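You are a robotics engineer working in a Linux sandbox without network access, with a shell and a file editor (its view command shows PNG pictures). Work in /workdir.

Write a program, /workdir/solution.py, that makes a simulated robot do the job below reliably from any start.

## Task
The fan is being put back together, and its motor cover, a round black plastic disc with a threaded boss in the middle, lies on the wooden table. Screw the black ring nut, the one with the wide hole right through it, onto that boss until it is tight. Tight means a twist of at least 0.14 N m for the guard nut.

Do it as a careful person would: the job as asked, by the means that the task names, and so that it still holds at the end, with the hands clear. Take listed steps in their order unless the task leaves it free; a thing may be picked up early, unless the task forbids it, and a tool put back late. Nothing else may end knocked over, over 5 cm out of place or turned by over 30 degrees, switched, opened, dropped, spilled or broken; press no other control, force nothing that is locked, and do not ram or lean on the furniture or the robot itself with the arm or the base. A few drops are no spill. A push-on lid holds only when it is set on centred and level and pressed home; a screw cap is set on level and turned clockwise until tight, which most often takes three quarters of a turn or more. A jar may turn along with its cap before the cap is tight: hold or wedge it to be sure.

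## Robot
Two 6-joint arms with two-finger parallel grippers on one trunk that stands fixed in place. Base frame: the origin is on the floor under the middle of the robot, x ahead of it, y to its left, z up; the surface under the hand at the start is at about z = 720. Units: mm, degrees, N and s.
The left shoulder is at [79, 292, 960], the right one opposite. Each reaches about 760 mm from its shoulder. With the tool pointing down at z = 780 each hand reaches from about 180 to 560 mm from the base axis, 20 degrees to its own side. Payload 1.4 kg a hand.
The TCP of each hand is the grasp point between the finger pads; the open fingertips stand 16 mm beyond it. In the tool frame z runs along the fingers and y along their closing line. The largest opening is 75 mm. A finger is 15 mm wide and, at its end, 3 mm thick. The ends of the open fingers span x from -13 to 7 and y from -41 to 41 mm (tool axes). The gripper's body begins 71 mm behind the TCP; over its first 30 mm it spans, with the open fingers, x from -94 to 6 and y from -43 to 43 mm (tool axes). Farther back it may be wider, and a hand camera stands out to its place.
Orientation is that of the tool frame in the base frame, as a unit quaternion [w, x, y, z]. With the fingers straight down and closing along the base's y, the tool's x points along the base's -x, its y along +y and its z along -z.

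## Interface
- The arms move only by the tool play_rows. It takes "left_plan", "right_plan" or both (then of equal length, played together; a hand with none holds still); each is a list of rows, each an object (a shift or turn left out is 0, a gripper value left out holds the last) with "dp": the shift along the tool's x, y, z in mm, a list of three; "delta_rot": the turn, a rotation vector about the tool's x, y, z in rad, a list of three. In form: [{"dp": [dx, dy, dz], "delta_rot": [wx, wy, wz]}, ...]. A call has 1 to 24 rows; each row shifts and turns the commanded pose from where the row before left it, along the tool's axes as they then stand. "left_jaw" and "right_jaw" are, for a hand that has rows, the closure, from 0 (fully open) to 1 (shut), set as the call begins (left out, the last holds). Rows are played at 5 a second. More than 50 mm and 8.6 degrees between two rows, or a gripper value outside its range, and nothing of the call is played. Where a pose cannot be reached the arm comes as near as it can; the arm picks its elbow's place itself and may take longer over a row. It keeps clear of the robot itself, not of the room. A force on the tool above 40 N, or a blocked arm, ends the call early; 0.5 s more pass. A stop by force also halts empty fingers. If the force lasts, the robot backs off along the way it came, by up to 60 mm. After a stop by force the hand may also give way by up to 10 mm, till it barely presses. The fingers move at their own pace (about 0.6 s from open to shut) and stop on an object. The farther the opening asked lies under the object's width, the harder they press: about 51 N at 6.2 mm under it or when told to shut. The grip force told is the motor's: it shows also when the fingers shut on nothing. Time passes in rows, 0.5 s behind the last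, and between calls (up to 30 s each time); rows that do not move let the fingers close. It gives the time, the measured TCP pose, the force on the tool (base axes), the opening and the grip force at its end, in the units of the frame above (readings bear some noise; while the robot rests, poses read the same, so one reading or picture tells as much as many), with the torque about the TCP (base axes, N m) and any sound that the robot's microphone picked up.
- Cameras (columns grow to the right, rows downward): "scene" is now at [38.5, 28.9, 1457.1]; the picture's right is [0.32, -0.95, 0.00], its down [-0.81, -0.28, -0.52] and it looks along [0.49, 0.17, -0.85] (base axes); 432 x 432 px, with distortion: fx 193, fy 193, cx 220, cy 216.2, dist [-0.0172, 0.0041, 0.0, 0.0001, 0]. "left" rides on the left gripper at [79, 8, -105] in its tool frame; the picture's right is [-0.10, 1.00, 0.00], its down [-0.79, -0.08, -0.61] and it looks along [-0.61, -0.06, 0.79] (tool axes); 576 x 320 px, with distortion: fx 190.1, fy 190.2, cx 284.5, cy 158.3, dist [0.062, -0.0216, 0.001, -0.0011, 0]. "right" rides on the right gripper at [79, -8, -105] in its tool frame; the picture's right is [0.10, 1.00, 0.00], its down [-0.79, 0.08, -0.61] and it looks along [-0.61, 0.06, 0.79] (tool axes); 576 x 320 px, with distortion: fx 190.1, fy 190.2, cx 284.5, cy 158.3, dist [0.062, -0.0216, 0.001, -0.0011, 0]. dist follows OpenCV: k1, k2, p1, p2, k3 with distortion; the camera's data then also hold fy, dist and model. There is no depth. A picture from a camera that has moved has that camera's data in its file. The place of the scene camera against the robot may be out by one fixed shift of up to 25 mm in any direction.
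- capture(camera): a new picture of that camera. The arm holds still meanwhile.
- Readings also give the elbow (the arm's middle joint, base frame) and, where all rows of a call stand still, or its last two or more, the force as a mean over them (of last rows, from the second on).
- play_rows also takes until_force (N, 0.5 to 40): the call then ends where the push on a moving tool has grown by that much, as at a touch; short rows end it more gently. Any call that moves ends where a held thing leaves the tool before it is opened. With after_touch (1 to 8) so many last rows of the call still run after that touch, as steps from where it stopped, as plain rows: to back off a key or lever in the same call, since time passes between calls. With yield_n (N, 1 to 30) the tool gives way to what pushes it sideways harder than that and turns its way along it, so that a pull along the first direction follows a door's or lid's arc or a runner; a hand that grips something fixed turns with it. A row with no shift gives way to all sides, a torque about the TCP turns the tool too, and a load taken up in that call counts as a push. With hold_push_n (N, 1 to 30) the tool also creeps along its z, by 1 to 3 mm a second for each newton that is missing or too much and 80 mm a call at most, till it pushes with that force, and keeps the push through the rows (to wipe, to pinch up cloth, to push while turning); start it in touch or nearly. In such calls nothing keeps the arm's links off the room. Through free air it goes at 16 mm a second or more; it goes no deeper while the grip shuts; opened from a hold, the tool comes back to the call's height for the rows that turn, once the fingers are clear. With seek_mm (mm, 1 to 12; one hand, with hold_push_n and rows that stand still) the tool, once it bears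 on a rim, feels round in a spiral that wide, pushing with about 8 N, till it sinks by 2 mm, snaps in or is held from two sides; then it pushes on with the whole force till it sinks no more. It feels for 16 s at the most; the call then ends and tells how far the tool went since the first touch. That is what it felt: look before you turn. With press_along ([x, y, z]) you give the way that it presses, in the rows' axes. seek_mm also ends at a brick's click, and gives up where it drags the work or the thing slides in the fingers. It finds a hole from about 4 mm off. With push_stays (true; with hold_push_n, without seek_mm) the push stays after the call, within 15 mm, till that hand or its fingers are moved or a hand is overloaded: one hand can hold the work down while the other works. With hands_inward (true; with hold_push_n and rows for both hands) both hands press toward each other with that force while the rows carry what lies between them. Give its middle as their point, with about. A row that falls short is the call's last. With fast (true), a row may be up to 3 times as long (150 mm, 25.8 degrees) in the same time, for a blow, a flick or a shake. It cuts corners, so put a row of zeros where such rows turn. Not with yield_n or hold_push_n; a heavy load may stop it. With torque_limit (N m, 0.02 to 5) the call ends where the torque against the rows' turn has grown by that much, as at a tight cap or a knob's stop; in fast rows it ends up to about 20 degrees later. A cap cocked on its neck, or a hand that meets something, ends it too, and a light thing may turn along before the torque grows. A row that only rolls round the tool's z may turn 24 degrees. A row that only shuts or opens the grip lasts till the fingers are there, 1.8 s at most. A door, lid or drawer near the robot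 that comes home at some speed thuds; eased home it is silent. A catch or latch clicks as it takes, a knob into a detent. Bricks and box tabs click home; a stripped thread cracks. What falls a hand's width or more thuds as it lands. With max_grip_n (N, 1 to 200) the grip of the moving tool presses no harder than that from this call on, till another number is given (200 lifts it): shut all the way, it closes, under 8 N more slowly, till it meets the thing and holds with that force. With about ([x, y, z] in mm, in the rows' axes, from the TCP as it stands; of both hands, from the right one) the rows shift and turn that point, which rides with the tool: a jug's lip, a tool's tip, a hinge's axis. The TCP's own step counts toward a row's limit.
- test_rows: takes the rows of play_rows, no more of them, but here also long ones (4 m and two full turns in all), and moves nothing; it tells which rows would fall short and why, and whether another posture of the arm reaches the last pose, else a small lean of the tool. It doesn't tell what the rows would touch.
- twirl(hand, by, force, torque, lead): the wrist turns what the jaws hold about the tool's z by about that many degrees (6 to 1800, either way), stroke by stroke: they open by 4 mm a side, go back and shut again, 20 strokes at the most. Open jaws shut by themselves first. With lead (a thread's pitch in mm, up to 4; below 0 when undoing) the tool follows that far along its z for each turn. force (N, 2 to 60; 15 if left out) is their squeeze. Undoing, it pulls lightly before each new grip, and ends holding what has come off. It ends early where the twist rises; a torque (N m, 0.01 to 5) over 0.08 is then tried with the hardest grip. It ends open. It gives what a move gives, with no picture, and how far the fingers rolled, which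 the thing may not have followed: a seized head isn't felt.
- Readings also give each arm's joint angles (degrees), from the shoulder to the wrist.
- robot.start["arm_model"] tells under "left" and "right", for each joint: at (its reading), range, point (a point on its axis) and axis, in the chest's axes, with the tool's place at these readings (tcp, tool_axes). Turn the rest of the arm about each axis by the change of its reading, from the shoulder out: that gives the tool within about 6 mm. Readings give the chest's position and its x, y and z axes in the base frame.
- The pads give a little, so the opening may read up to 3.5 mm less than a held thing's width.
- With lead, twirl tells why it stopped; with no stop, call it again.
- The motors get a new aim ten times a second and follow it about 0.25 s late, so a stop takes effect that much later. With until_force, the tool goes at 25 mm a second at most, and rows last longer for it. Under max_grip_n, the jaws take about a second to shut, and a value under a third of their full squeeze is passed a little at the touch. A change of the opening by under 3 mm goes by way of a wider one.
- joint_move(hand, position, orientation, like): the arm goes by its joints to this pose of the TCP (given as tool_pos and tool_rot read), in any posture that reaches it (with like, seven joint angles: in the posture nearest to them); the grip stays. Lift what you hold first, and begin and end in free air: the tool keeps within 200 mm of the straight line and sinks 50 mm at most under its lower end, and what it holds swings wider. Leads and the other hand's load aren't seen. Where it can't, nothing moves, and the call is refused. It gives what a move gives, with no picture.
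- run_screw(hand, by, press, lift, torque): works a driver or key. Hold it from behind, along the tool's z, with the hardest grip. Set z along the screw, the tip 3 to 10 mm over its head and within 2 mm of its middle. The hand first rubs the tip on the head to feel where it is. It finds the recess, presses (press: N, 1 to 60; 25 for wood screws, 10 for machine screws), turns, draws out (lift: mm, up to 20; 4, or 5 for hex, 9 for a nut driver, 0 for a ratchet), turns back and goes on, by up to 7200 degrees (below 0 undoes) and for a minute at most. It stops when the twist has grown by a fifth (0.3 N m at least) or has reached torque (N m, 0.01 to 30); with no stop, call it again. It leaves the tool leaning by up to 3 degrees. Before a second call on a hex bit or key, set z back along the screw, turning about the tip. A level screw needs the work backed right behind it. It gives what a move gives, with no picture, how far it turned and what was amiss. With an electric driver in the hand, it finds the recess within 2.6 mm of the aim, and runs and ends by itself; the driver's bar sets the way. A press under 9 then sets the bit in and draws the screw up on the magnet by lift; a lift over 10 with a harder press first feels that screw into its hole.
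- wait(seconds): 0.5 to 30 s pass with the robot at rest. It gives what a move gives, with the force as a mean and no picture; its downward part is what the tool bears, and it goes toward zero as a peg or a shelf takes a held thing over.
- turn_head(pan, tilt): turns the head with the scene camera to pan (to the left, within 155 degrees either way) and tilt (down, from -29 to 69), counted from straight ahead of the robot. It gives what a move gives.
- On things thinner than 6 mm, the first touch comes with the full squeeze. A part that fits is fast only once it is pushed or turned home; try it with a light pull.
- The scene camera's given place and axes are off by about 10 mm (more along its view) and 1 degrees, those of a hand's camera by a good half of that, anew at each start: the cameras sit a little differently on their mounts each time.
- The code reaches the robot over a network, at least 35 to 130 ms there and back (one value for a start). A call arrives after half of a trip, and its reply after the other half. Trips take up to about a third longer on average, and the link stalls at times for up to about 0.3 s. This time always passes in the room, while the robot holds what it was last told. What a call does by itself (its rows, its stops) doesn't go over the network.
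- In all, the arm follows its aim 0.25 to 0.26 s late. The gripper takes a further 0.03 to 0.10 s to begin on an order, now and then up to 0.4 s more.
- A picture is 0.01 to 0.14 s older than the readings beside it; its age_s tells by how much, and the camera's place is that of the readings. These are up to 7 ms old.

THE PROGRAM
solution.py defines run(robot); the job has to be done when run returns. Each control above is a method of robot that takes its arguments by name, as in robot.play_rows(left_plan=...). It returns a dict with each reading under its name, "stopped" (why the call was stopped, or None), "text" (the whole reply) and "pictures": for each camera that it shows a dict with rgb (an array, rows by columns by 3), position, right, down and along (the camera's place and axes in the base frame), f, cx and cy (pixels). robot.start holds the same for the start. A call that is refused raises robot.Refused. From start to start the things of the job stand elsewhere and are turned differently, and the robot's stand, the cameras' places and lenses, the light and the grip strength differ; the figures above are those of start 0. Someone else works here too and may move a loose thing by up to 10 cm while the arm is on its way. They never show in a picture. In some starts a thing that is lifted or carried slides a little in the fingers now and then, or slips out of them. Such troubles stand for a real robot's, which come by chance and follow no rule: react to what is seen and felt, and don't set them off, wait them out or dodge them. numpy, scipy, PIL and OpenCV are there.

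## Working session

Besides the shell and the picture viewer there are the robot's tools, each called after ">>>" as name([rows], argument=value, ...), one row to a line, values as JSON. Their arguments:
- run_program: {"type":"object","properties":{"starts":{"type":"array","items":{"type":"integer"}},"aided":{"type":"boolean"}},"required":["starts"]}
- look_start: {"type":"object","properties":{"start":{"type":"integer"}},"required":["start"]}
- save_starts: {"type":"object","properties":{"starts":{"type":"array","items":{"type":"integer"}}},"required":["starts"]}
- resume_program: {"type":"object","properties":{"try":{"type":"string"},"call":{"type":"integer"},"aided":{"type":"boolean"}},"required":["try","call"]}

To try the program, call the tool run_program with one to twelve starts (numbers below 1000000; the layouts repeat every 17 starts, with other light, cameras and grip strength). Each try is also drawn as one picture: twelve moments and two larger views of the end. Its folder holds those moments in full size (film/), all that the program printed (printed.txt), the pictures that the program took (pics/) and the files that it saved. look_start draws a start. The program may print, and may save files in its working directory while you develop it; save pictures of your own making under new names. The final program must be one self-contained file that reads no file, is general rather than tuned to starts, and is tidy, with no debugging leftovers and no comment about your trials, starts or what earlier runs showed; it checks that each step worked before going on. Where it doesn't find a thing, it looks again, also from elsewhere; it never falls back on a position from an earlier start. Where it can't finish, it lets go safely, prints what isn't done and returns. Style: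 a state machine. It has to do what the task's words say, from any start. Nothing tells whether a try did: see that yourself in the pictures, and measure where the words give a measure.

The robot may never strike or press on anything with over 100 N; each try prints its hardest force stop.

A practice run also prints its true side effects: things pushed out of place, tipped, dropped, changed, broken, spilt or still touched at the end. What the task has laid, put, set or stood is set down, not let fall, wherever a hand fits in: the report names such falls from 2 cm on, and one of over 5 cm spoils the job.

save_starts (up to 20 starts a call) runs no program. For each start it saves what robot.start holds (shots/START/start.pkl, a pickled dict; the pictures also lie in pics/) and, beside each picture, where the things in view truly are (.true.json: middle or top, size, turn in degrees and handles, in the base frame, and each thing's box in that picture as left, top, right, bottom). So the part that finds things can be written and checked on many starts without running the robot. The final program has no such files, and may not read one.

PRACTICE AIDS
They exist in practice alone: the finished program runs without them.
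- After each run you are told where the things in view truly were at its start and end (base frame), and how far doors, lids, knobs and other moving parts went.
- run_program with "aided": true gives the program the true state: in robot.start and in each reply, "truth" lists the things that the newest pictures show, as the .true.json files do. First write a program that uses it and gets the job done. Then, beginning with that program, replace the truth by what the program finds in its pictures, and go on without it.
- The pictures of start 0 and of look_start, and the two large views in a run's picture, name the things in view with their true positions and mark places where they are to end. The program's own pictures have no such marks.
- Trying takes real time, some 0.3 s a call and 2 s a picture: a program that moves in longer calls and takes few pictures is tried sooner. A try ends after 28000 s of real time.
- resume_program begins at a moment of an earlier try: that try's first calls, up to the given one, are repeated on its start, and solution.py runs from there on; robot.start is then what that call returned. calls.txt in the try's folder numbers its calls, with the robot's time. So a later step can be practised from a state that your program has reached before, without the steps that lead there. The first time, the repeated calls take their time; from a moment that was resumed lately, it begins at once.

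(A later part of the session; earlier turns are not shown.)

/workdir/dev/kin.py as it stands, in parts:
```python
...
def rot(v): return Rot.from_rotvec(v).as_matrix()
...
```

>>> run_program(starts=[0], aided=true)

```text
start 0: the program ran to its end; ended at 53 s after 50 calls; force stops 0; side effects: none; picture: runs/003_start0/film.png
truly, at the start (base frame, mm): motor cover middle [328.0, -1.0, 736.0], turned -25.0 degrees; spinner nut middle [445.0, 262.0, 733.0], turned -45.0 degrees; steel parts dish middle [502.0, 177.0, 733.0], turned -45.0 degrees; grease brush middle [307.0, 307.0, 724.0], turned -45.0 degrees; guard nut middle [530.0, -35.0, 728.0], turned -45.0 degrees; small oil cup middle [262.0, 403.0, 734.0], turned -45.0 degrees; right table drawer middle [608.0, -166.0, 611.0], slid to 0.0 (shut 0.0, open 300.0); rim ring clip middle [325.0, 515.0, 727.0], turned to 80.0 degrees (shut 0.0, open 80.0)
truly, at the end (base frame, mm): motor cover middle [328.0, -1.0, 736.0], turned -25.0 degrees; guard nut middle [530.0, -35.0, 728.0], turned -45.0 degrees; spinner nut middle [445.0, 262.0, 733.0], turned -45.0 degrees; steel parts dish middle [502.0, 177.0, 733.0], turned -45.0 degrees; grease brush middle [307.0, 307.0, 724.0], turned -45.0 degrees; small oil cup middle [262.0, 403.0, 734.0], turned -45.0 degrees
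truly, parts that move: right table drawer slides from 0 (shut) to 300 (open) mm: 0 at the start, 0 to 0 on the way, 0 at the end; rim ring clip turns from 0 (shut) to 80 (open) degrees: 80 at the start, 80 to 80 on the way, 80 at the end; left table drawer slides from 0 (shut) to 300 (open) mm: 0 at the start, 0 to 0 on the way, 0 at the end
j [48.1, 19.5, 0.0, 149.3, -33.2, 90.0, 0.1] stop None
go t 29.6 right [271.3 -63.7 765.7] err [3.35 4.34 0.7 ] rerr [-0.2   0.26 -0.15] F [1.6, 2.1, 0.2] T [-0.07, 0.04, 0.0] w 74.9 0.0 j [48.2, 19.4, 0.0, 157.8, -41.9, 90.2, 0.1] stop None
go t 32.0 right [372.7  47.4 866.3] err [4.67 3.71 6.3 ] rerr [ 0.97 -0.2   0.37] F [-10.0, -10.5, -1.9] T [0.05, 0.0, 0.05] w 74.9 0.0 j [47.9, 64.3, 0.0, 32.0, 82.9, 89.5, -0.6] stop None
go t 34.3 right [493.  -41.4 836.4] err [ 1.64  3.95 -3.6 ] rerr [-0.43  0.83  0.24] F [5.0, 3.3, -0.1] T [-0.03, 0.09, 0.01] w 74.9 0.1 j [31.8, 45.1, 0.0, 75.3, 36.4, 96.8, 15.1] stop None
go t 35.8 right [522.8 -32.5 806.5] err [2.46 5.09 6.5 ] rerr [ 0.19 -0.36 -0.26] F [-6.6, -2.8, 1.2] T [-0.01, 0.01, -0.04] w 74.9 0.0 j [31.0, 53.5, 0.0, 67.3, 34.6, 96.8, 14.7] stop None
go t 37.1 right [531.8 -30.  775.8] err [1.8 5.  5.8] rerr [-0.07 -0.05 -0.3 ] F [-5.8, -2.4, 0.3] T [-0.01, 0.02, -0.04] w 74.9 0.1 j [30.7, 58.8, 0.0, 64.4, 32.6, 96.8, 14.5] stop None
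go t 38.4 right [534.3 -28.9 769.2] err [4.3 6.1 9.2] rerr [ 0.11 -0.62 -0.28] F [-1.5, -0.8, 1.5] T [0.02, 0.04, -0.03] w 74.9 0.1 j [30.7, 59.7, 0.0, 64.4, 31.2, 96.8, 14.5] stop None
go t 40.3 right [534.5 -29.1 766.7] err [4.5 5.9 6.7] rerr [ 0.06 -0.58 -0.26] F [-1.2, -0.5, 1.2] T [-0.04, -0.01, -0.02] w 74.9 0.1 j [28.9, 59.9, 0.0, 64.7, 30.7, 83.6, -14.5] stop None
go t 42.3 right [502.7 -40.7 754.8] err [ 1.68  2.06 -5.2 ] rerr [-0.27  0.83  0.23] F [3.4, 2.1, -2.2] T [-0.05, 0.04, 0.03] w 74.9 0.1 j [32.7, 47.1, 0.0, 99.0, -3.9, 100.9, 13.7] stop None
go t 43.8 right [533.1 -29.9 797.2] err [3.1 5.1 7.2] rerr [ 0.12 -0.76  0.31] F [-11.6, -6.3, 1.1] T [-0.01, -0.1, 0.0] w 74.9 0.1 j [30.6, 56.7, 0.0, 63.5, 34.9, 96.6, 13.8] stop None
go t 46.1 right [334.8 -57.5 848.4] err [ 4.8  2.5 -1.6] rerr [-0.8   0.11  0.23] F [3.0, 2.7, -1.0] T [-0.02, -0.02, 0.02] w 74.9 0.1 j [37.5, 34.0, 0.0, 90.8, 55.8, 90.5, 37.3] stop None
go t 49.7 left [328.8  83.8 879.4] err [-1.2  3.8 -0.6] rerr [0.51 0.45 0.87] F [-1.8, 1.8, 0.8] T [0.04, 0.05, 0.05] w 74.9 0.0 j [26.0, 6.6, 0.0, 127.1, 22.6, 51.1, -54.5] stop None
go t 51.8 right [334.1 -57.8 848.7] err [ 4.1  2.2 -1.3] rerr [-0.69  0.11  0.23] F [2.5, 1.9, -1.9] T [-0.03, 0.0, 0.02] w 0.0 35.1 j [37.5, 33.7, 0.0, 91.1, 55.7, 90.5, 37.3] stop None
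go t 53.3 left [331.6 128.8 897.8] err [ 1.6 -1.2 -2.2] rerr [ 0.42 -0.14  0.07] F [3.7, -0.2, 0.7] T [0.06, 0.01, 0.03] w 74.9 0.0 j [12.7, 3.4, 0.0, 129.5, 29.8, 37.3, -68.7] stop None
```

```bash
cd /workdir; python3 -c "
import pickle,cv2,numpy as np
L=pickle.load(open('runs/003_start0/log.pkl','rb'))
P=[(t,list(o['pictures'].values())[0]) for t,o,c in L[1:] if o['pictures']]
ims=[]
for i in (2,4,9,10,11,12,16,17,19,21,22,23):
    im=P[i][1]['rgb'][40:260,150:430] if i<21 else P[i][1]['rgb'][40:260,150:430]
    im=cv2.resize(im,None,fx=2,fy=2,interpolation=cv2.INTER_CUBIC)
    ims.append((255*(im/255.)**0.6).astype(np.uint8))
cv2.imwrite('/tmp/m.png',np.vstack([np.hstack(ims[i:i+3]) for i in range(0,12,3)])[...,::-1])
"
```

```text
(no output)
```

View /tmp/m.png

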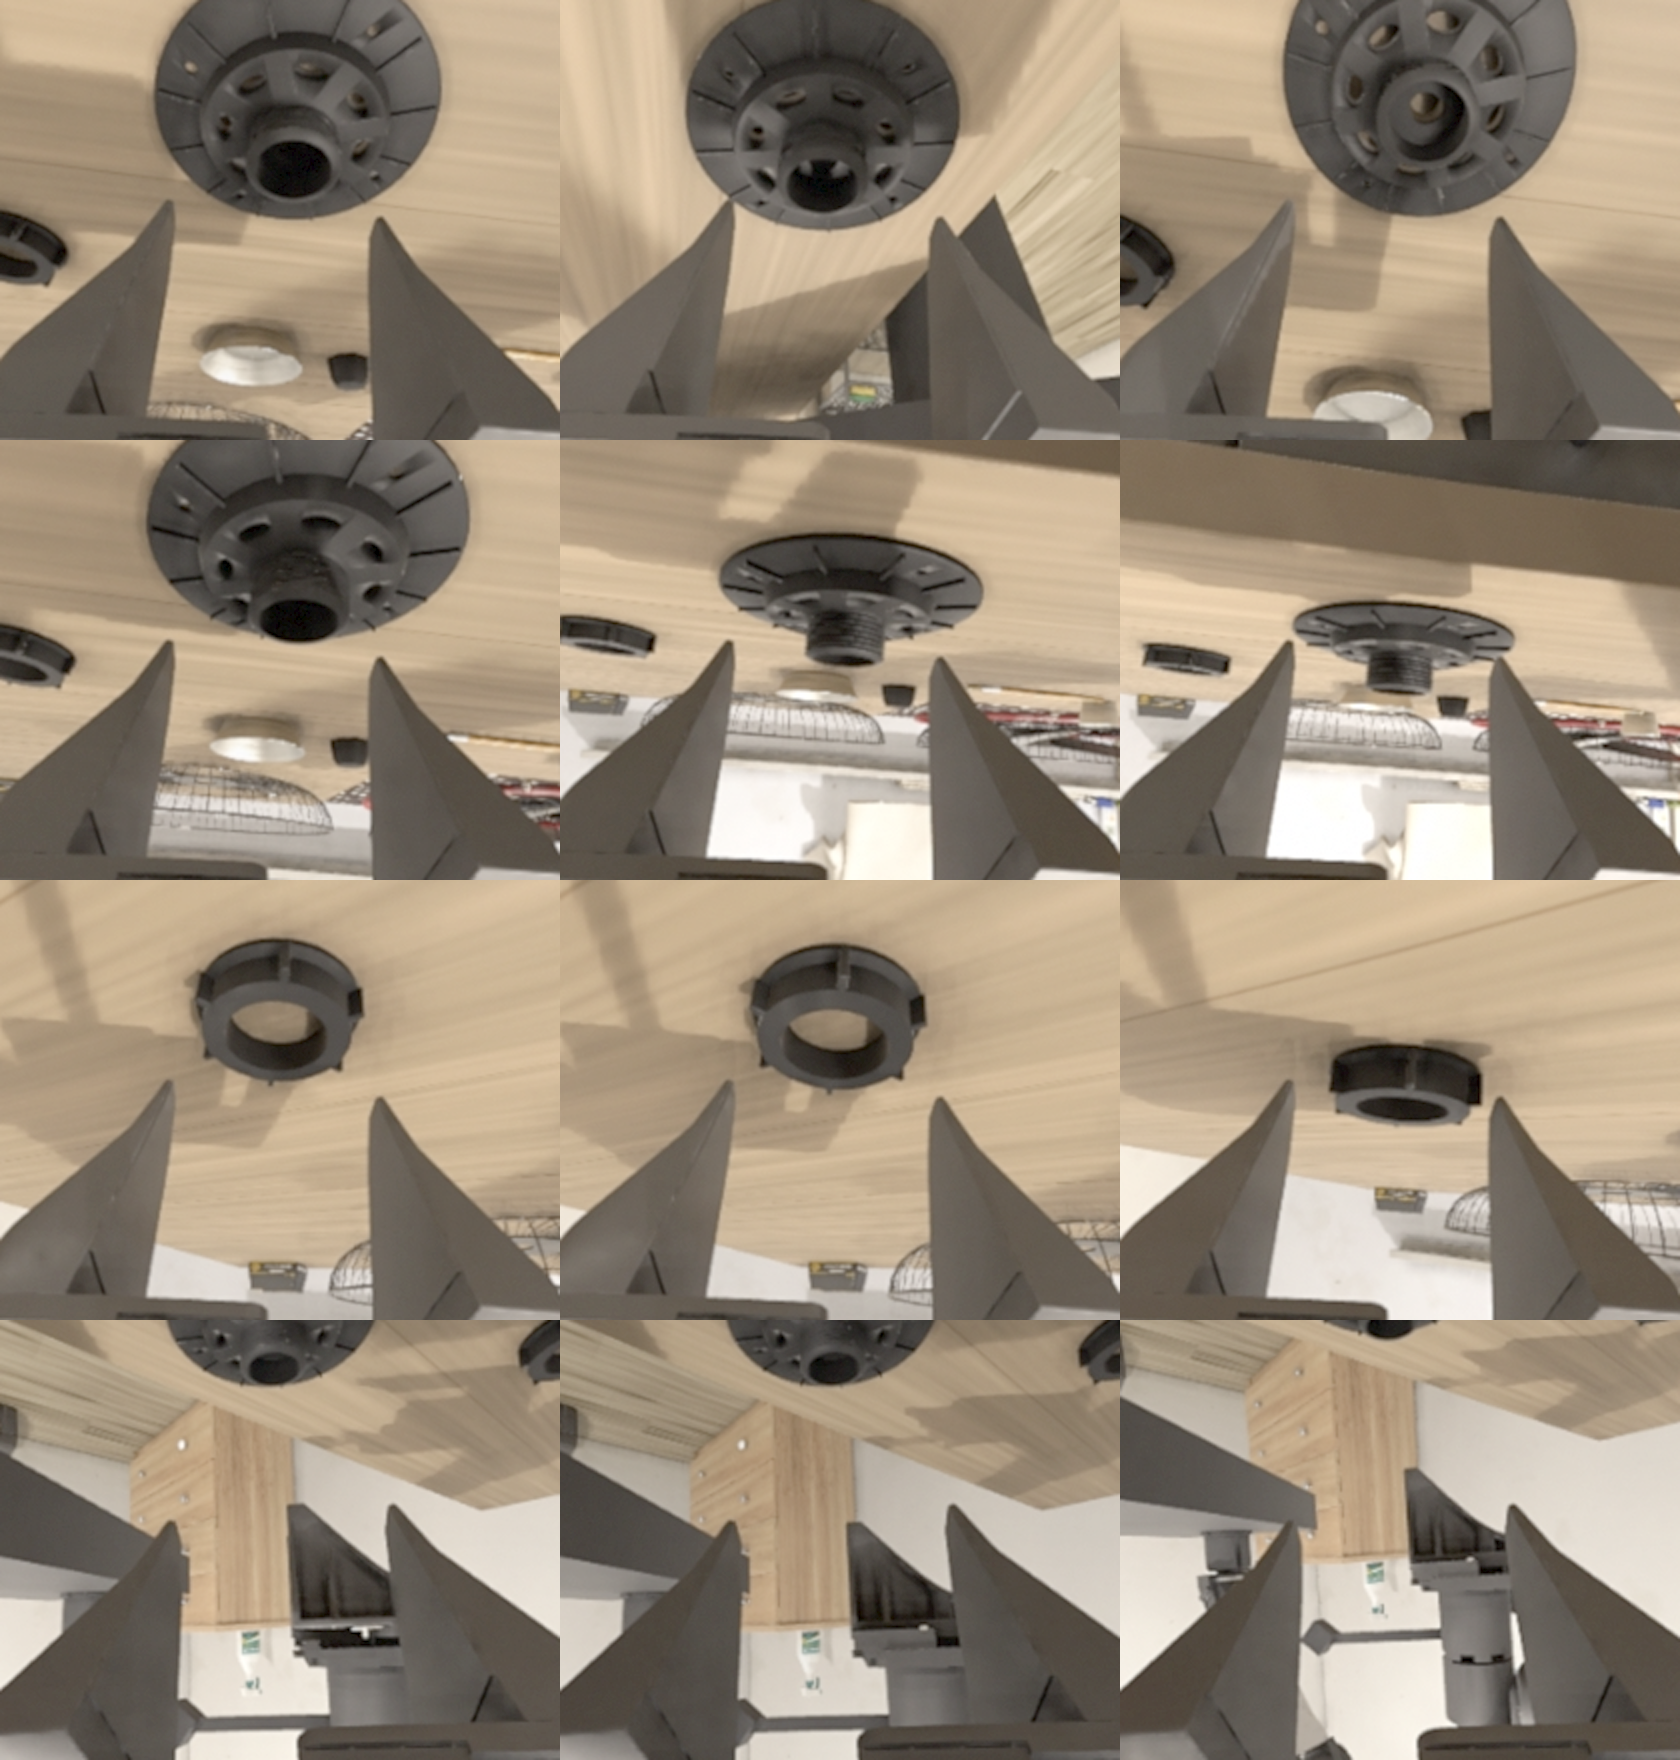

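```bash
cd /workdir; cat > dev/vis0.py <<'EOF'
import numpy as np, cv2, pickle
from scipy import ndimage as ndi, optimize as opt
from kin import *
np.set_printoptions(precision=2,suppress=True,linewidth=170)
class View:
    def __init__(s,pic):
        s.rgb=np.asarray(pic['rgb']); s.pos=np.array(pic['position'],float)
        s.R=Rot.from_matrix(np.array([pic['right'],pic['down'],pic['along']]).T).as_matrix()
        s.f=np.array([pic['f'],pic.get('fy',pic['f'])]); s.c=np.array([pic['cx'],pic['cy']]); s.d=np.array(pic.get('dist',[0]*5),float)
        s.g=s.rgb.astype(np.float32)@np.array([.5,.4,.1],np.float32)
    def px(s,P):
        x,y=P[...,0]/P[...,2],P[...,1]/P[...,2]; r=x*x+y*y;k1,k2,p1,p2,k3=s.d
        k=1+r*(k1+r*(k2+r*k3))
        return np.stack([x*k+2*p1*x*y+p2*(r+2*x*x),y*k+p1*(r+2*y*y)+2*p2*x*y],-1)*s.f+s.c
    def ray(s,uv):
        K=np.array([[s.f[0],0,s.c[0]],[0,s.f[1],s.c[1]],[0,0,1]])
        u=cv2.undistortPoints(np.asarray(uv,float).reshape(-1,1,2),K,s.d)[:,0]
        return np.c_[u,np.ones(len(u))]
    def cam(s,P): return (P-s.pos)@s.R
    def at(s,uv,img=None): return ndi.map_coordinates(s.g if img is None else img,[uv[...,1],uv[...,0]],order=1,mode='nearest')
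def circ(r,z,a): return np.stack([r*np.cos(a),r*np.sin(a),z+0*a],-1)
def show(v,curves,centre,half,S=4,g=.6):
    x0,y0=int(centre[0]-half),int(centre[1]-half)
    M=np.array([[S,0,S*(-x0+.5)-.5],[0,S,S*(-y0+.5)-.5]])
    im=cv2.warpAffine(v.rgb,M,(2*half*S,2*half*S),flags=cv2.INTER_CUBIC)
    im=(255*(im/255.)**g).astype(np.uint8)
    for uv,col in curves:
        for p in uv:
            q=M@[p[0],p[1],1]
            if np.all(np.abs(q)<5000): cv2.circle(im,(int(round(q[0])),int(round(q[1]))),1,col,-1)
    return im
def grid(ims,n,fn='/tmp/m.png'):
    ims=list(ims)
    while len(ims)%n: ims.append(ims[0]*0)
    cv2.imwrite(fn,np.vstack([np.hstack(ims[i:i+n]) for i in range(0,len(ims),n)])[...,::-1])
EOF
cat > dev/f1.py <<'EOF'
from vis0 import *
L=pickle.load(open('../runs/003_start0/log.pkl','rb'))
ims=[]
for t,o,c in L[1:]:
    if 'time_s' in o: last=o
    if t!='cover': continue
    v=View(o['pictures']['right']); C=np.array([328,-1,720.])
    p0=v.cam(C);R0=v.R.T
    x=np.zeros(5)
    def pose(x): return p0+x[:3],R0@rot([x[3]/100,x[4]/100,0])
    a=np.radians(np.arange(0,360,3.))
    for rng in (16,10,6,3,3):
        p,R=pose(x); eye=-R.T@p
        P=circ(63,0,a); near=(P[:,:2]*(eye[:2]-P[:,:2])).sum(1)>0
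        P[~near,2]=2.0
        uv=v.px(P@R.T+p); tg=v.px((P+circ(.5,0,a+np.pi/2))@R.T+p)-uv; n=np.c_[-tg[:,1],tg[:,0]];n/=np.linalg.norm(n,axis=1)[:,None]
        if ((uv-uv.mean(0))*n).sum()<0:n=-n
        s=np.arange(-rng-2,rng+2.01,.25)
        prof=v.at(uv[:,None]+n[:,None]*s[:,None]); d=ndi.gaussian_filter1d(prof,3,order=1,axis=1)
        k=d.argmax(1); e=uv+n*s[k][:,None]; ok=(d.max(1)>4)&(uv[:,1]>3)
        def res(x):
            p,R=pose(x); return np.r_[((v.px(P@R.T+p)-e)*n).sum(1)[ok],x*0.02]
        x=opt.least_squares(res,x,loss='cauchy',f_scale=rng/8).x
    p,R=pose(x); eye=C-R.T@p; dR=R.T@v.R.T
    tcp=np.array(last['right_tool_pos']); 
    print('cam err',eye-v.pos,'rot',np.degrees(Rot.from_matrix(dR).as_rotvec()),'tcp err',eye+dR@(tcp-v.pos)-tcp,'med',np.median(abs(res(x))).round(2),last['right_joint angles'])
    a2=a[::2]
    ims.append(show(v,[(v.px(circ(r,z,a2)@R.T+p),(255,0,0)) for r,z in [(63,0),(39,12),(17,32),(17,12)]],v.px(p+R@[0,0,10]),85,3))
grid([ims[i] for i in (2,4,9,10,11,12)],3)
EOF
cd dev; python3 f1.py
```

```text
cam err [ 2.82 -8.83 -3.48] rot [-1.57 -0.13  0.  ] tcp err [  3.01 -11.1   -5.55] med 0.01 [48.1, 28.6, 0.0, 94.5, 42.6, 89.8, 0.3]
cam err [ 1.98 -8.35 -3.63] rot [-1.72 -0.33 -0.  ] tcp err [  2.46 -10.82  -5.67] med 0.01 [48.1, 32.4, 0.0, 98.4, 34.8, 89.8, 0.3]
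cam err [ 2.25 -8.52 -3.5 ] rot [-1.69 -0.3  -0.  ] tcp err [  2.69 -10.95  -5.54] med 0.0 [48.1, 35.8, 0.0, 100.6, 29.1, 89.8, 0.3]
cam err [ 6.31 -7.7  -1.1 ] rot [-2.07 -0.15 -0.  ] tcp err [  6.52 -10.73  -4.72] med 0.01 [48.2, 36.4, 0.0, 99.6, 34.4, 79.6, -48.8]
cam err [ 8.47 -4.67 -2.47] rot [-2.   -0.14  0.  ] tcp err [ 8.67 -7.58 -4.35] med 0.01 [48.3, 38.5, 0.0, 95.7, 47.6, 76.2, -99.7]
cam err [ 5.8  -7.96 -1.96] rot [-1.98 -0.15 -0.  ] tcp err [  6.01 -10.88  -5.39] med 0.01 [48.3, 37.8, 0.0, 99.2, 34.7, 79.2, -49.4]
cam err [ 1.55 -7.73 -3.45] rot [-1.83 -0.29 -0.  ] tcp err [  1.97 -10.42  -5.69] med 0.01 [48.2, 36.8, 0.0, 101.2, 28.6, 89.7, -0.5]
cam err [-1.58 -5.1  -5.72] rot [-2.01 -0.36  0.  ] tcp err [-1.06 -7.99 -5.21] med 0.0 [48.0, 36.8, 0.0, 99.8, 34.2, 100.3, 48.6]
cam err [-0.71 -0.88 -8.37] rot [-2.19 -0.43  0.  ] tcp err [-0.1  -3.96 -4.93] med 0.01 [47.9, 38.7, 0.0, 95.5, 47.9, 103.7, 99.7]
cam err [ 1.19 -7.92 -2.44] rot [-1.64 -0.9  -0.  ] tcp err [  2.82 -10.92  -3.46] med 0.0 [48.0, 54.5, 0.0, 67.4, 57.6, 90.2, 0.1]
cam err [ 3.3  -8.92 -5.27] rot [-1.71  0.03  0.  ] tcp err [  3.27 -10.54  -8.1 ] med 0.02 [48.1, 27.4, 0.0, 120.8, 2.7, 90.2, 0.3]
cam err [ 4.81 -8.71 -6.1 ] rot [-1.52  0.44  0.  ] tcp err [ 4.65 -9.25 -9.43] med 0.05 [48.1, 19.5, 0.0, 149.3, -33.2, 90.0, 0.1]
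cam err [ 5.93 -9.83 -5.48] rot [-1.53  0.38  0.  ] tcp err [  5.8  -10.35  -8.72] med 0.21 [48.2, 19.4, 0.0, 157.8, -41.9, 90.2, 0.1]
cam err [ -3.54 -10.91  -3.  ] rot [-0.74 -1.59 -0.  ] tcp err [ -0.68 -12.24  -2.51] med 0.01 [47.9, 64.3, 0.0, 32.0, 82.9, 89.5, -0.6]
```

View /tmp/m.png

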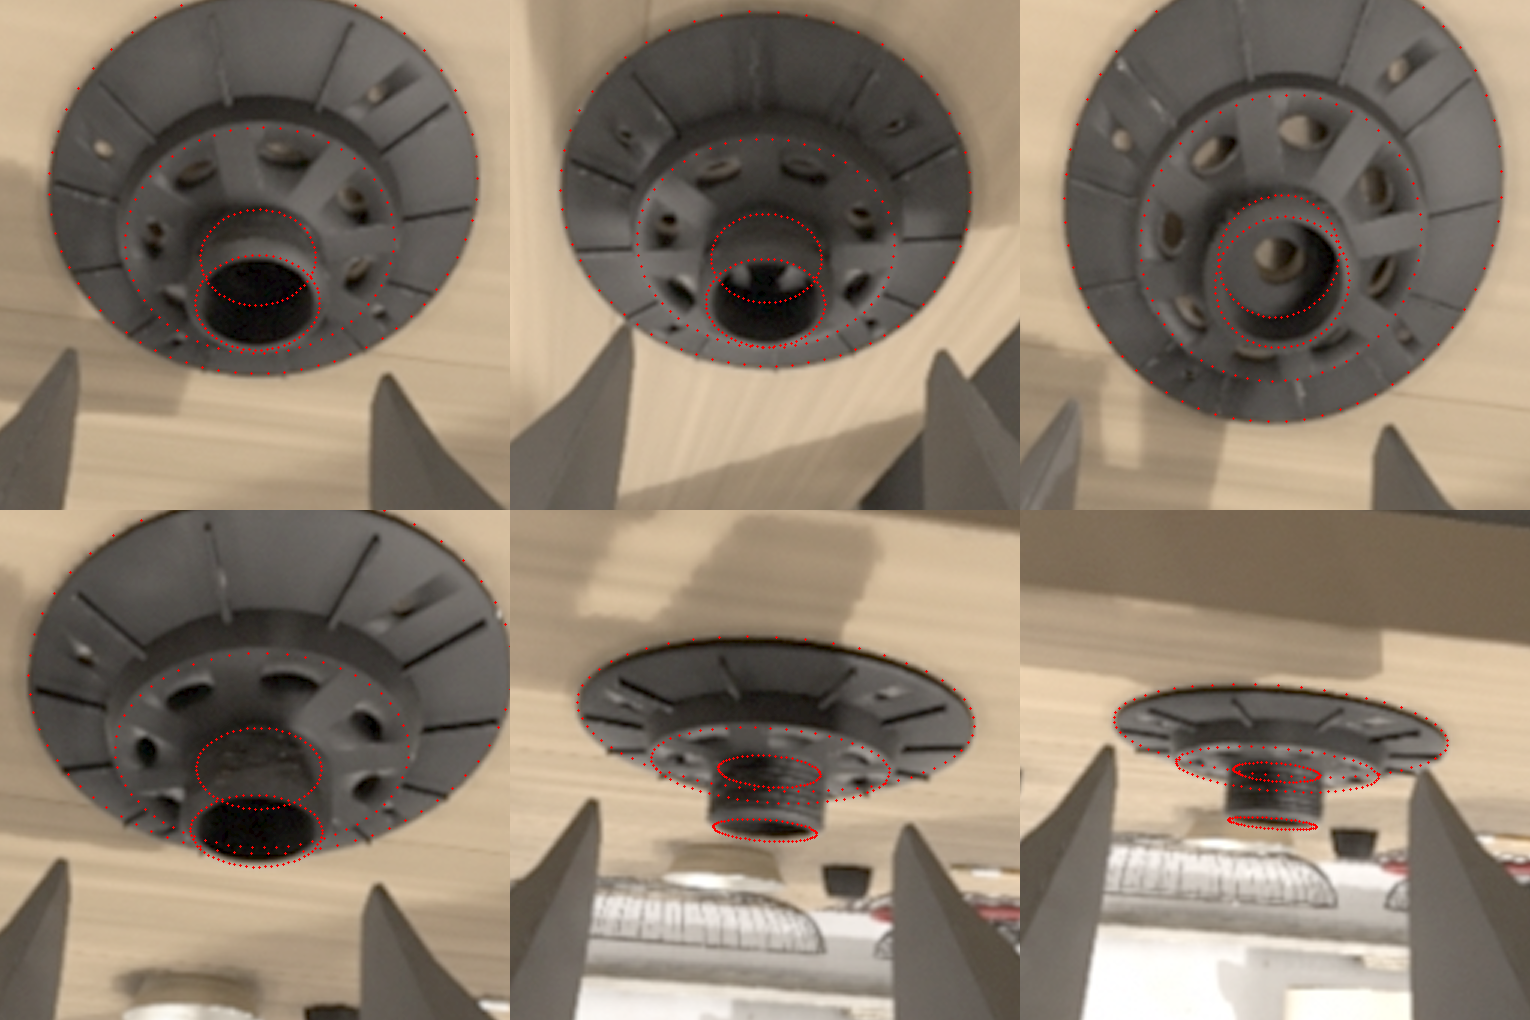

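```bash
cd /workdir/dev; cat > f2.py <<'EOF'
from vis0 import *
L=pickle.load(open('../runs/003_start0/log.pkl','rb'))
V=[View(o['pictures']['right']) for t,o,c in L if t=='nut']
V=[V[i] for i in (1,2,3,4,5,6)]
C=np.array([530,-35,720.])
def sd(P,D):
    rf,tf,rb,rh,rr,tr,ht=D
    r=np.hypot(P[...,0],P[...,1]); a=(np.arctan2(P[...,1],P[...,0])+np.pi/6)%(np.pi/3)-np.pi/6
    return r,a
def render(v,rays,p,R,D):
    rf,tf,rb,rh,rr,tr,ht=D
    eye=-R.T@p; d=rays@R
    def at(z): 
        P=eye+d*((z-eye[2])/d[...,2])[...,None]; return P[...,0],P[...,1]
    def segmin(z0,z1):
        x0,y0=at(z0);x1,y1=at(z1);dx,dy=x1-x0,y1-y0
        t=np.clip(-(x0*dx+y0*dy)/(dx*dx+dy*dy),0,1); return np.hypot(x0+t*dx,y0+t*dy)
    s=np.minimum(segmin(0,tf)-rf,segmin(0,16)-rb)
    for z in np.linspace(0,ht,14):
        x,y=at(z); r=np.hypot(x,y); a=(np.arctan2(y,x)+np.pi/6)%(np.pi/3)-np.pi/6
        s=np.minimum(s,np.maximum(r*np.cos(a)-rr,abs(r*np.sin(a))-tr/2))
    s=np.maximum(s,rh-np.maximum(np.hypot(*at(0)),np.hypot(*at(16))))
    al=np.clip(.5-s/.7,0,1).astype(np.float32)
    return cv2.GaussianBlur(cv2.resize(al,None,fx=.5,fy=.5,interpolation=cv2.INTER_AREA),(0,0),.7)
data=[]
for v in V:
    uv=v.px(v.cam(C+[0,0,8]))
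    m=(v.g<70); lab,n=ndi.label(m); cs=np.array(ndi.center_of_mass(m,lab,range(1,n+1)))[:,::-1]; ar=ndi.sum(m,lab,range(1,n+1))
    k=np.argmin(np.linalg.norm(cs-uv,axis=1)+1000*(ar<500)); u=cs[k]
    ys,xs=np.nonzero(lab==k+1); x0,x1,y0,y1=xs.min()-5,xs.max()+6,ys.min()-5,ys.max()+6
    gx,gy=np.meshgrid(np.arange(x0-.25,x1-.5,.5),np.arange(y0-.25,y1-.5,.5))
    rays=v.ray(np.c_[gx.ravel(),gy.ravel()]).reshape(*gx.shape,3)
    g=v.g[y0:y1,x0:x1]; bg=ndi.maximum_filter(g,5); fg=ndi.minimum_filter(g,5)
    al=np.where(bg-fg>45,np.clip((bg-g)/(bg-fg+1e-3),0,1),g<70)
    w=ndi.binary_dilation(lab[y0:y1,x0:x1]==k+1,iterations=3)
    p=v.cam(C); p=p+(v.ray(u)[0]-v.ray(uv)[0])*p[2]
    data.append((v,rays,al,w,p,v.R.T@rot([0,0,np.radians(-45)])))
def pose(d,x): return d[4]+x[:3],d[5]@rot(x[3:]/50)
def res(X):
    return np.concatenate([((render(d[0],d[1],*pose(d,X[7+6*i:13+6*i]),X[:7])-d[2])*d[3]).ravel() for i,d in enumerate(data)])
X=np.r_[30.5,3,28,19,34.5,2,16,np.zeros(6*len(data))]
def jac(X):
    r0=res(X);return np.array([(res(X+np.eye(len(X))[i]*.1)-r0)/.1 for i in range(len(X))]).T
X=opt.least_squares(res,X,jac=jac,max_nfev=25).x
print(X[:7]); ims=[]
for i,d in enumerate(data):
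    p,R=pose(d,X[7+6*i:13+6*i]);v=d[0]; Rw=R@rot([0,0,np.radians(45)])
    print(C-Rw.T@p-v.pos,np.degrees(Rot.from_matrix(Rw.T@v.R.T).as_rotvec()),np.linalg.norm(p))
    a=np.radians(np.arange(0,360,6.)); rf,tf,rb,rh,rr,tr,ht=X[:7]
    cur=[(v.px(circ(r,z,a)@R.T+p),(255,0,0)) for r,z in [(rf,0),(rb,16),(rh,16),(rh,0)]]+[(v.px(circ(rr,z,a[::10])@R.T+p),(0,255,0)) for z in np.linspace(0,ht,5)]
    ims.append(show(v,cur,v.px(p+R@[0,0,8]),50,5))
grid(ims,3)
EOF
time python3 f2.py
```

```text
[26.45 24.71 34.28 18.62 38.27  1.07 20.41]
[-12.45   0.56  14.81] [-2.41  1.6  -2.41] 210.24755255314787
[-17.89  -2.89   4.3 ] [-1.14 -1.47 -2.25] 178.33484298589605
[-17.88  -3.46   3.12] [-1.11 -1.79 -2.14] 171.01261095772946
[ -9.34 -24.01 -28.48] [ 7.41 -9.78  4.37] 155.20132264357326
[-17.81   8.97 -11.22] [-0.6  -3.92 -7.56] 178.81519697536766
[-10.32   1.02  14.4 ] [-2.55  2.03 -2.67] 194.03709267799584
real	1m57.677s
user	2m1.686s
sys	0m0.304s
```

View /tmp/m.png

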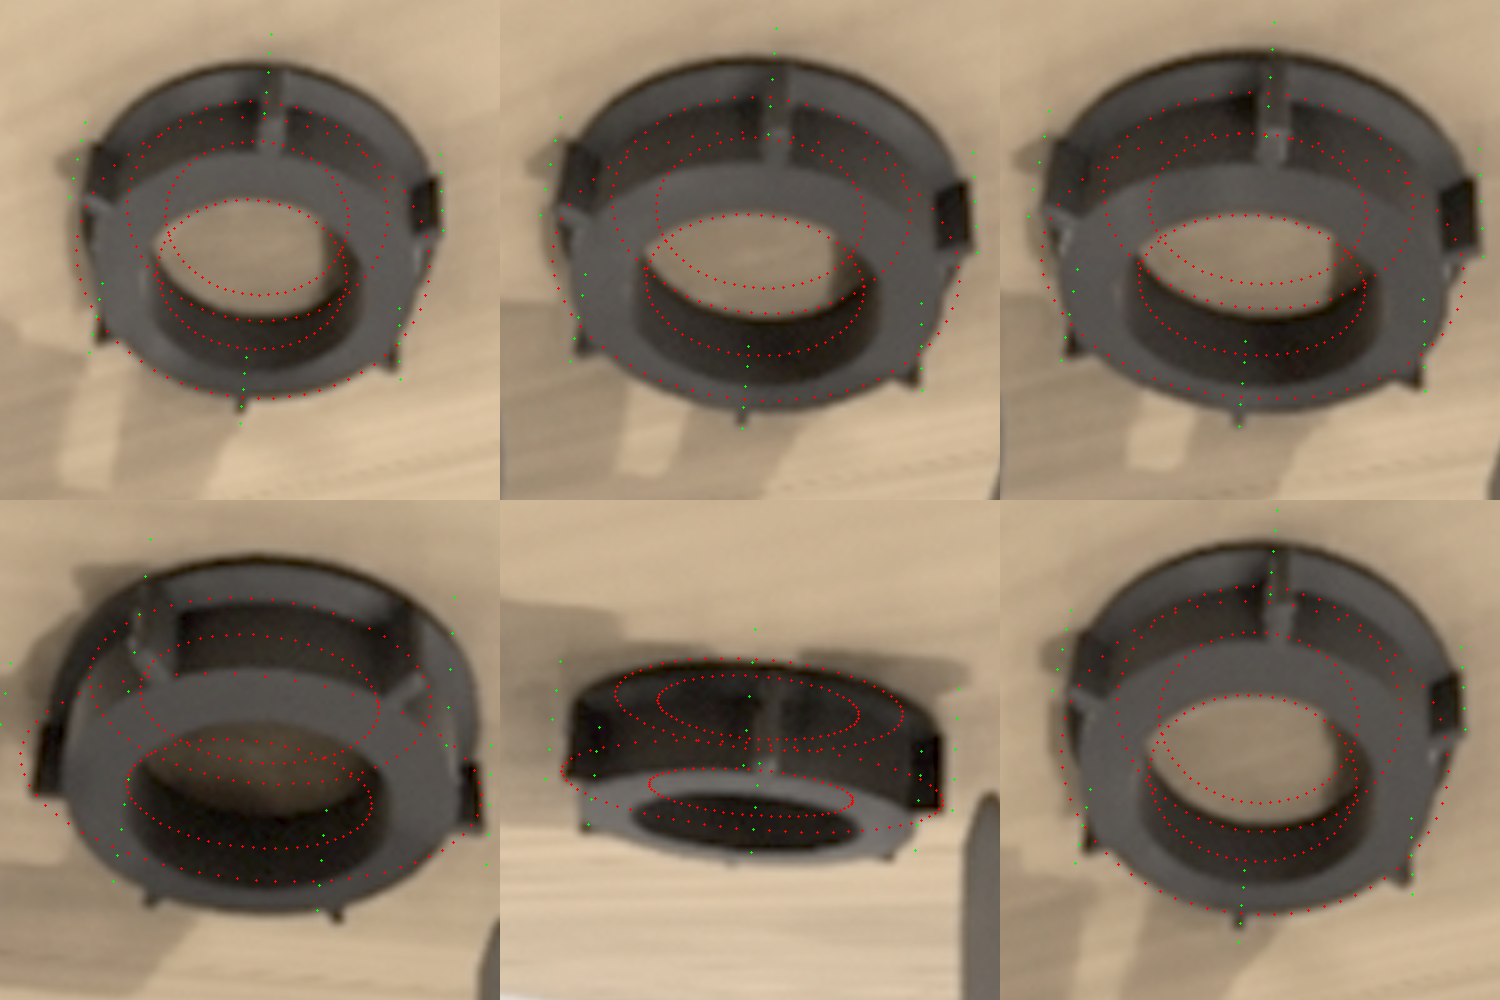

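```bash
cd /workdir/dev; cat > f2.py <<'EOF'
from vis0 import *
L=pickle.load(open('../runs/003_start0/log.pkl','rb'))
V=[View(o['pictures']['right']) for t,o,c in L if t=='nut']
V=[V[i] for i in (1,2,3,4,5,6)]
C=np.array([530,-35,720.])
data=[]
for v in V:
    uv=v.px(v.cam(C+[0,0,8]))
    m=(v.g<70); lab,n=ndi.label(m); cs=np.array(ndi.center_of_mass(m,lab,range(1,n+1)))[:,::-1]; ar=ndi.sum(m,lab,range(1,n+1))
    k=np.argmin(np.linalg.norm(cs-uv,axis=1)+1000*(ar<500)); u=cs[k]
    p=v.cam(C); p=p+(v.ray(u)[0]-v.ray(uv)[0])*p[2]
    data.append((v,p,v.R.T@rot([0,0,np.radians(-45)])))
a=np.radians(np.arange(0,360,4.)); gap=abs((np.degrees(a)%60)-30)<17
def pose(d,x): return d[1]+x[:3],d[2]@rot([x[3]/50,x[4]/50,0])
X=np.r_[33,29,20,16,np.zeros(5*len(data))]
def circs(X): return [(X[0],0),(X[1],X[3]),(X[2],X[3]),(X[2],0),(X[1],X[3]),(X[2],X[3])]
for it,rng in enumerate((5,4,3,2,1.5,1.5,1.5)):
    obs=[]
    for i,d in enumerate(data):
        v=d[0];p,R=pose(d,X[4+5*i:9+5*i]);eye=-R.T@p; cs=np.cos(a-np.arctan2(eye[1],eye[0]))
        sel=[(cs>.6)&gap,(cs<-.3)&gap,cs>.6,cs<-.6,(cs>.5)&gap,cs<-.3]; sign=[1,1,-1,-1,-1,1]
        for j,(r,z) in enumerate(circs(X)):
            if j>3 and it<3 or (i==4 and j in(2,3)) or (i==3 and j==2): continue
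            aa=a[sel[j]];P=circ(r,z,aa);uv=v.px(P@R.T+p);tg=v.px((P+circ(.5,0,aa+np.pi/2))@R.T+p)-uv; n=np.c_[-tg[:,1],tg[:,0]];n/=np.linalg.norm(n,axis=1)[:,None]
            if ((v.px(circ(r+1,z,aa)@R.T+p)-uv)*n).sum()<0:n=-n
            s=np.arange(-rng-2,rng+2.01,.1); dd=sign[j]*ndi.gaussian_filter1d(v.at(uv[:,None]+n[:,None]*s[:,None]),6,order=1,axis=1)[:,20:-20]
            obs.append((i,j,aa,n,uv+n*s[20:-20][dd.argmax(1)][:,None]))
    def res(X):
        o=[]
        for i,j,aa,n,e in obs:
            p,R=pose(data[i],X[4+5*i:9+5*i]);o.append(((data[i][0].px(circ(*circs(X)[j],aa)@R.T+p)-e)*n).sum(1))
        return np.r_[np.concatenate(o),np.repeat((X[3]-16)*.5,50),X[4:]*.01]
    X=opt.least_squares(res,X,loss='soft_l1',f_scale=.3).x
    print(X[:4],np.median(abs(res(X))))
ims=[]
for i,d in enumerate(data):
    p,R=pose(d,X[4+5*i:9+5*i]);v=d[0]; Rw=R@rot([0,0,np.radians(45)])
    print(C-Rw.T@p-v.pos,np.degrees(Rot.from_matrix(Rw.T@v.R.T).as_rotvec()),np.linalg.norm(p))
    cur=[(v.px(circ(r,z,a)@R.T+p),(255,0,0)) for r,z in circs(X)[:4]]+[(v.px(circ(X[0],z,a[::15]+.03)@R.T+p),(0,255,0)) for z in np.linspace(0,16,9)]
    ims.append(show(v,cur,v.px(p+R@[0,0,8]),50,5))
grid(ims[2:5],3)
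EOF
time python3 f2.py
```

```text
[23.3  21.4  18.86 16.01] 0.31519266773029075
[20.04 17.87 17.62 16.01] 0.3381106615541021
[19.07 15.67 17.13 16.01] 0.3399921429224848
[21.48 17.8  18.32 16.01] 0.3373319947604091
[22.19 18.67 18.71 16.01] 0.2910069142301386
[22.27 18.79 18.82 16.01] 0.29895017832619053
[22.53 19.06 19.08 16.01] 0.27229263235873713
[ 38.1    8.77 -49.14] [-1.19 -0.35 -0.  ] 128.57858289774663
[ 35.12   8.1  -34.82] [-1.67  1.27  0.  ] 112.42466151345819
[ 34.12   7.87 -30.72] [-2.14  1.81 -0.  ] 109.14498862605049
[ 15.29  23.53 -36.05] [-2.45 -5.04 -0.  ] 108.3106548279294
[ 45.74  -4.08 -32.54] [ 5.69 -2.78  0.  ] 119.19369478146936
[ 34.23  -5.34 -34.95] [ 7.91  4.47 -0.  ] 130.8879731902247
real	0m3.515s
user	0m6.610s
sys	0m0.060s
```

View /tmp/m.png

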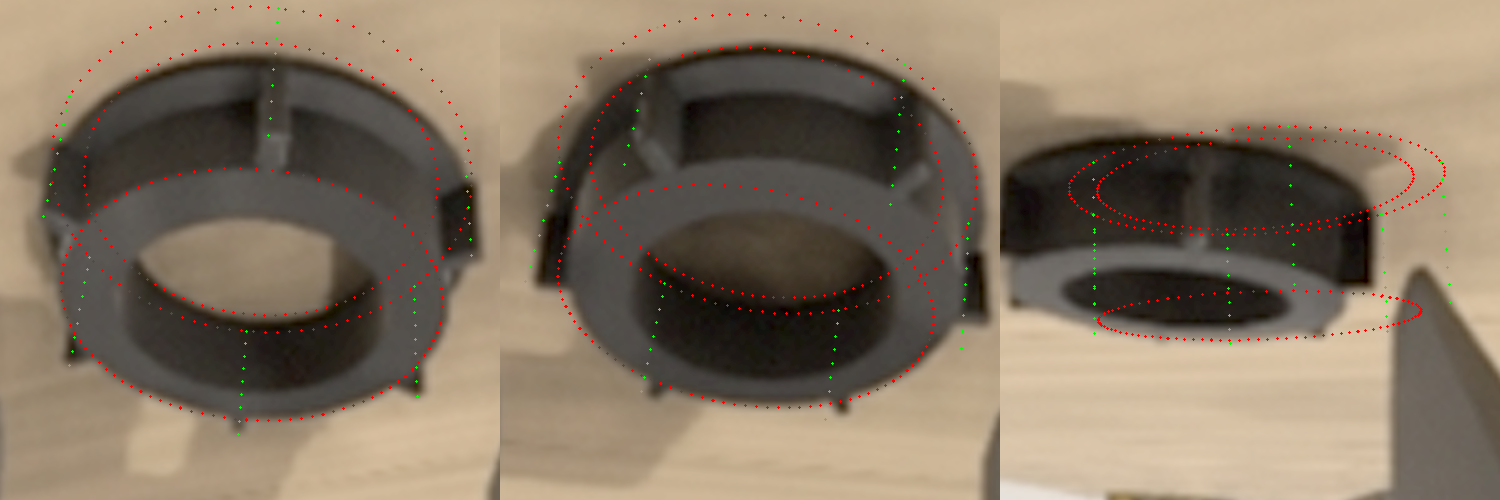

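```bash
cd /workdir/dev; python3 - <<'EOF'
s=open('f2.py').read()
s=s.replace("u=cs[k]","ys,xs=np.nonzero(lab==k+1); u=np.array([xs.min()+xs.max(),ys.min()+ys.max()])/2").replace("m=(v.g<70)","m=(v.g<50)")
s=s.replace("enumerate((5,4,3,2,1.5,1.5,1.5))","enumerate((6,5,4,3,3,2,1.5,1.5,1.5,1.5))").replace("j>3 and it<3","j>3 and it<6")
s=s.replace("X[4:]*.01]","X[4:]*(.01 if it>3 else .3),np.repeat(X[:3]-[34,29,20],50)*(3 if it<4 else 0)]").replace("np.r_[33,","np.r_[34,")
open('f2.py','w').write(s)
EOF
python3 f2.py
```

```text
[34.02 28.98 20.   15.99] 0.170018645651303
[33.99 29.01 20.   16.03] 0.1285059813320687
[33.99 29.01 20.   16.02] 0.12108858204949946
[33.99 29.01 20.01 16.  ] 0.12177246858324475
[36.7  32.67 21.6  15.99] 0.08487427369250719
[35.63 31.58 21.27 15.99] 0.08610717142686278
[33.52 29.43 20.58 16.  ] 0.10225920992983456
[33.25 29.17 20.5  16.  ] 0.10926801355027359
[33.36 29.26 20.6  16.  ] 0.10943132820776824
[33.43 29.32 20.66 16.  ] 0.11520463596164074
[-4.36 -5.3  -0.67] [-1.39  0.72 -0.  ] 194.50067031065979
[-4.5  -5.11 -1.88] [-1.38  0.59  0.  ] 165.22868108797826
[ 18.29 -20.63  18.18] [ 4.92 12.67 -0.  ] 163.20872396237044
[7.17 6.15 2.84] [-5.46  2.92 -0.  ] 148.54778699520077
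[ 13.47 -15.45  -4.47] [ 1.4   3.59 -0.  ] 160.62724129560578
[-4.21 -4.99 -1.4 ] [-1.52  0.5  -0.  ] 179.29545824067043
```

View /tmp/m.png

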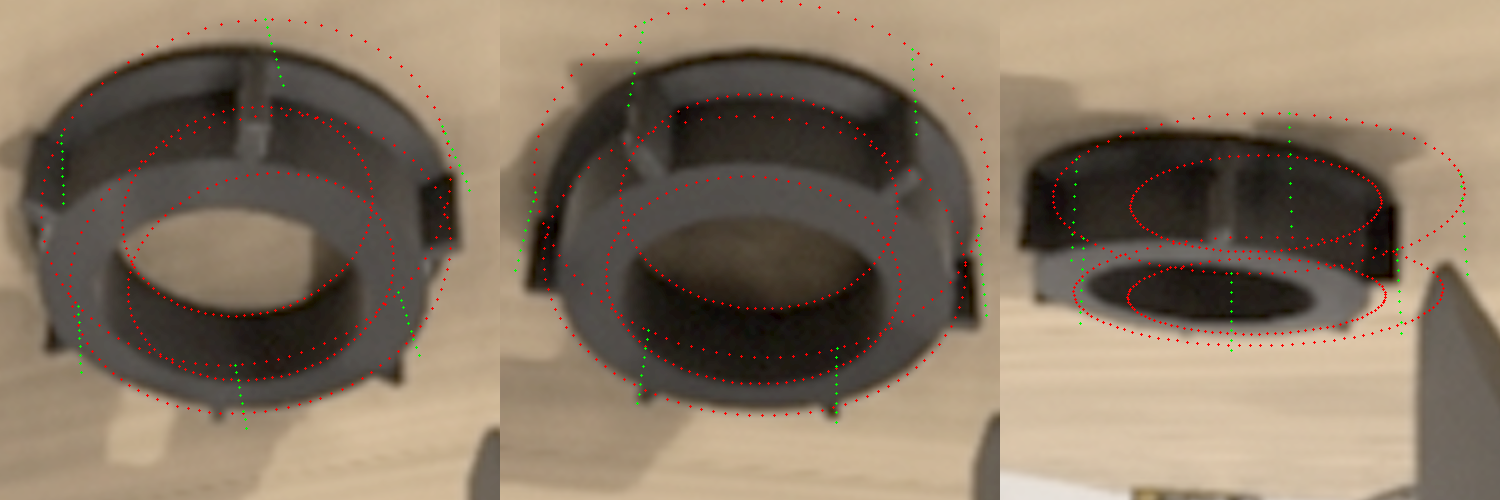

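```bash
cd /workdir/dev; python3 - <<'EOF'
s=open('f2.py').read()
s=s.replace("data.append((v,p,v.R.T@rot([0,0,np.radians(-45)])))","Rc=rot(np.radians([-1.4,.6,0]))@v.R; data.append((v,Rc.T@(C-v.pos-[-4.4,-5.1,-1.6]),Rc.T@rot([0,0,np.radians(-45)])))")
s=s.replace("(6,5,4,3,3,2,","(3,3,3,3,3,2,")
open('f2.py','w').write(s)
EOF
python3 f2.py | tail -7
```

```text
[33.83 29.63 20.7  16.  ] 0.0943157525284487
[-5.36 -5.11  0.78] [-1.62  0.77  0.  ] 196.17936835088565
[-5.59 -4.91 -0.91] [-1.64  0.56 -0.  ] 166.60074869555734
[-5.41 -5.1  -1.16] [-1.64  0.58 -0.  ] 159.59177051187848
[-2.71 -8.24 -2.04] [-1.05  0.37 -0.  ] 157.48269128142687
[  8.98   0.33 -14.4 ] [-0.51 -0.72 -0.01] 155.5374862472334
[-5.23 -4.7  -0.06] [-1.79  0.53 -0.  ] 180.8845695554145
```

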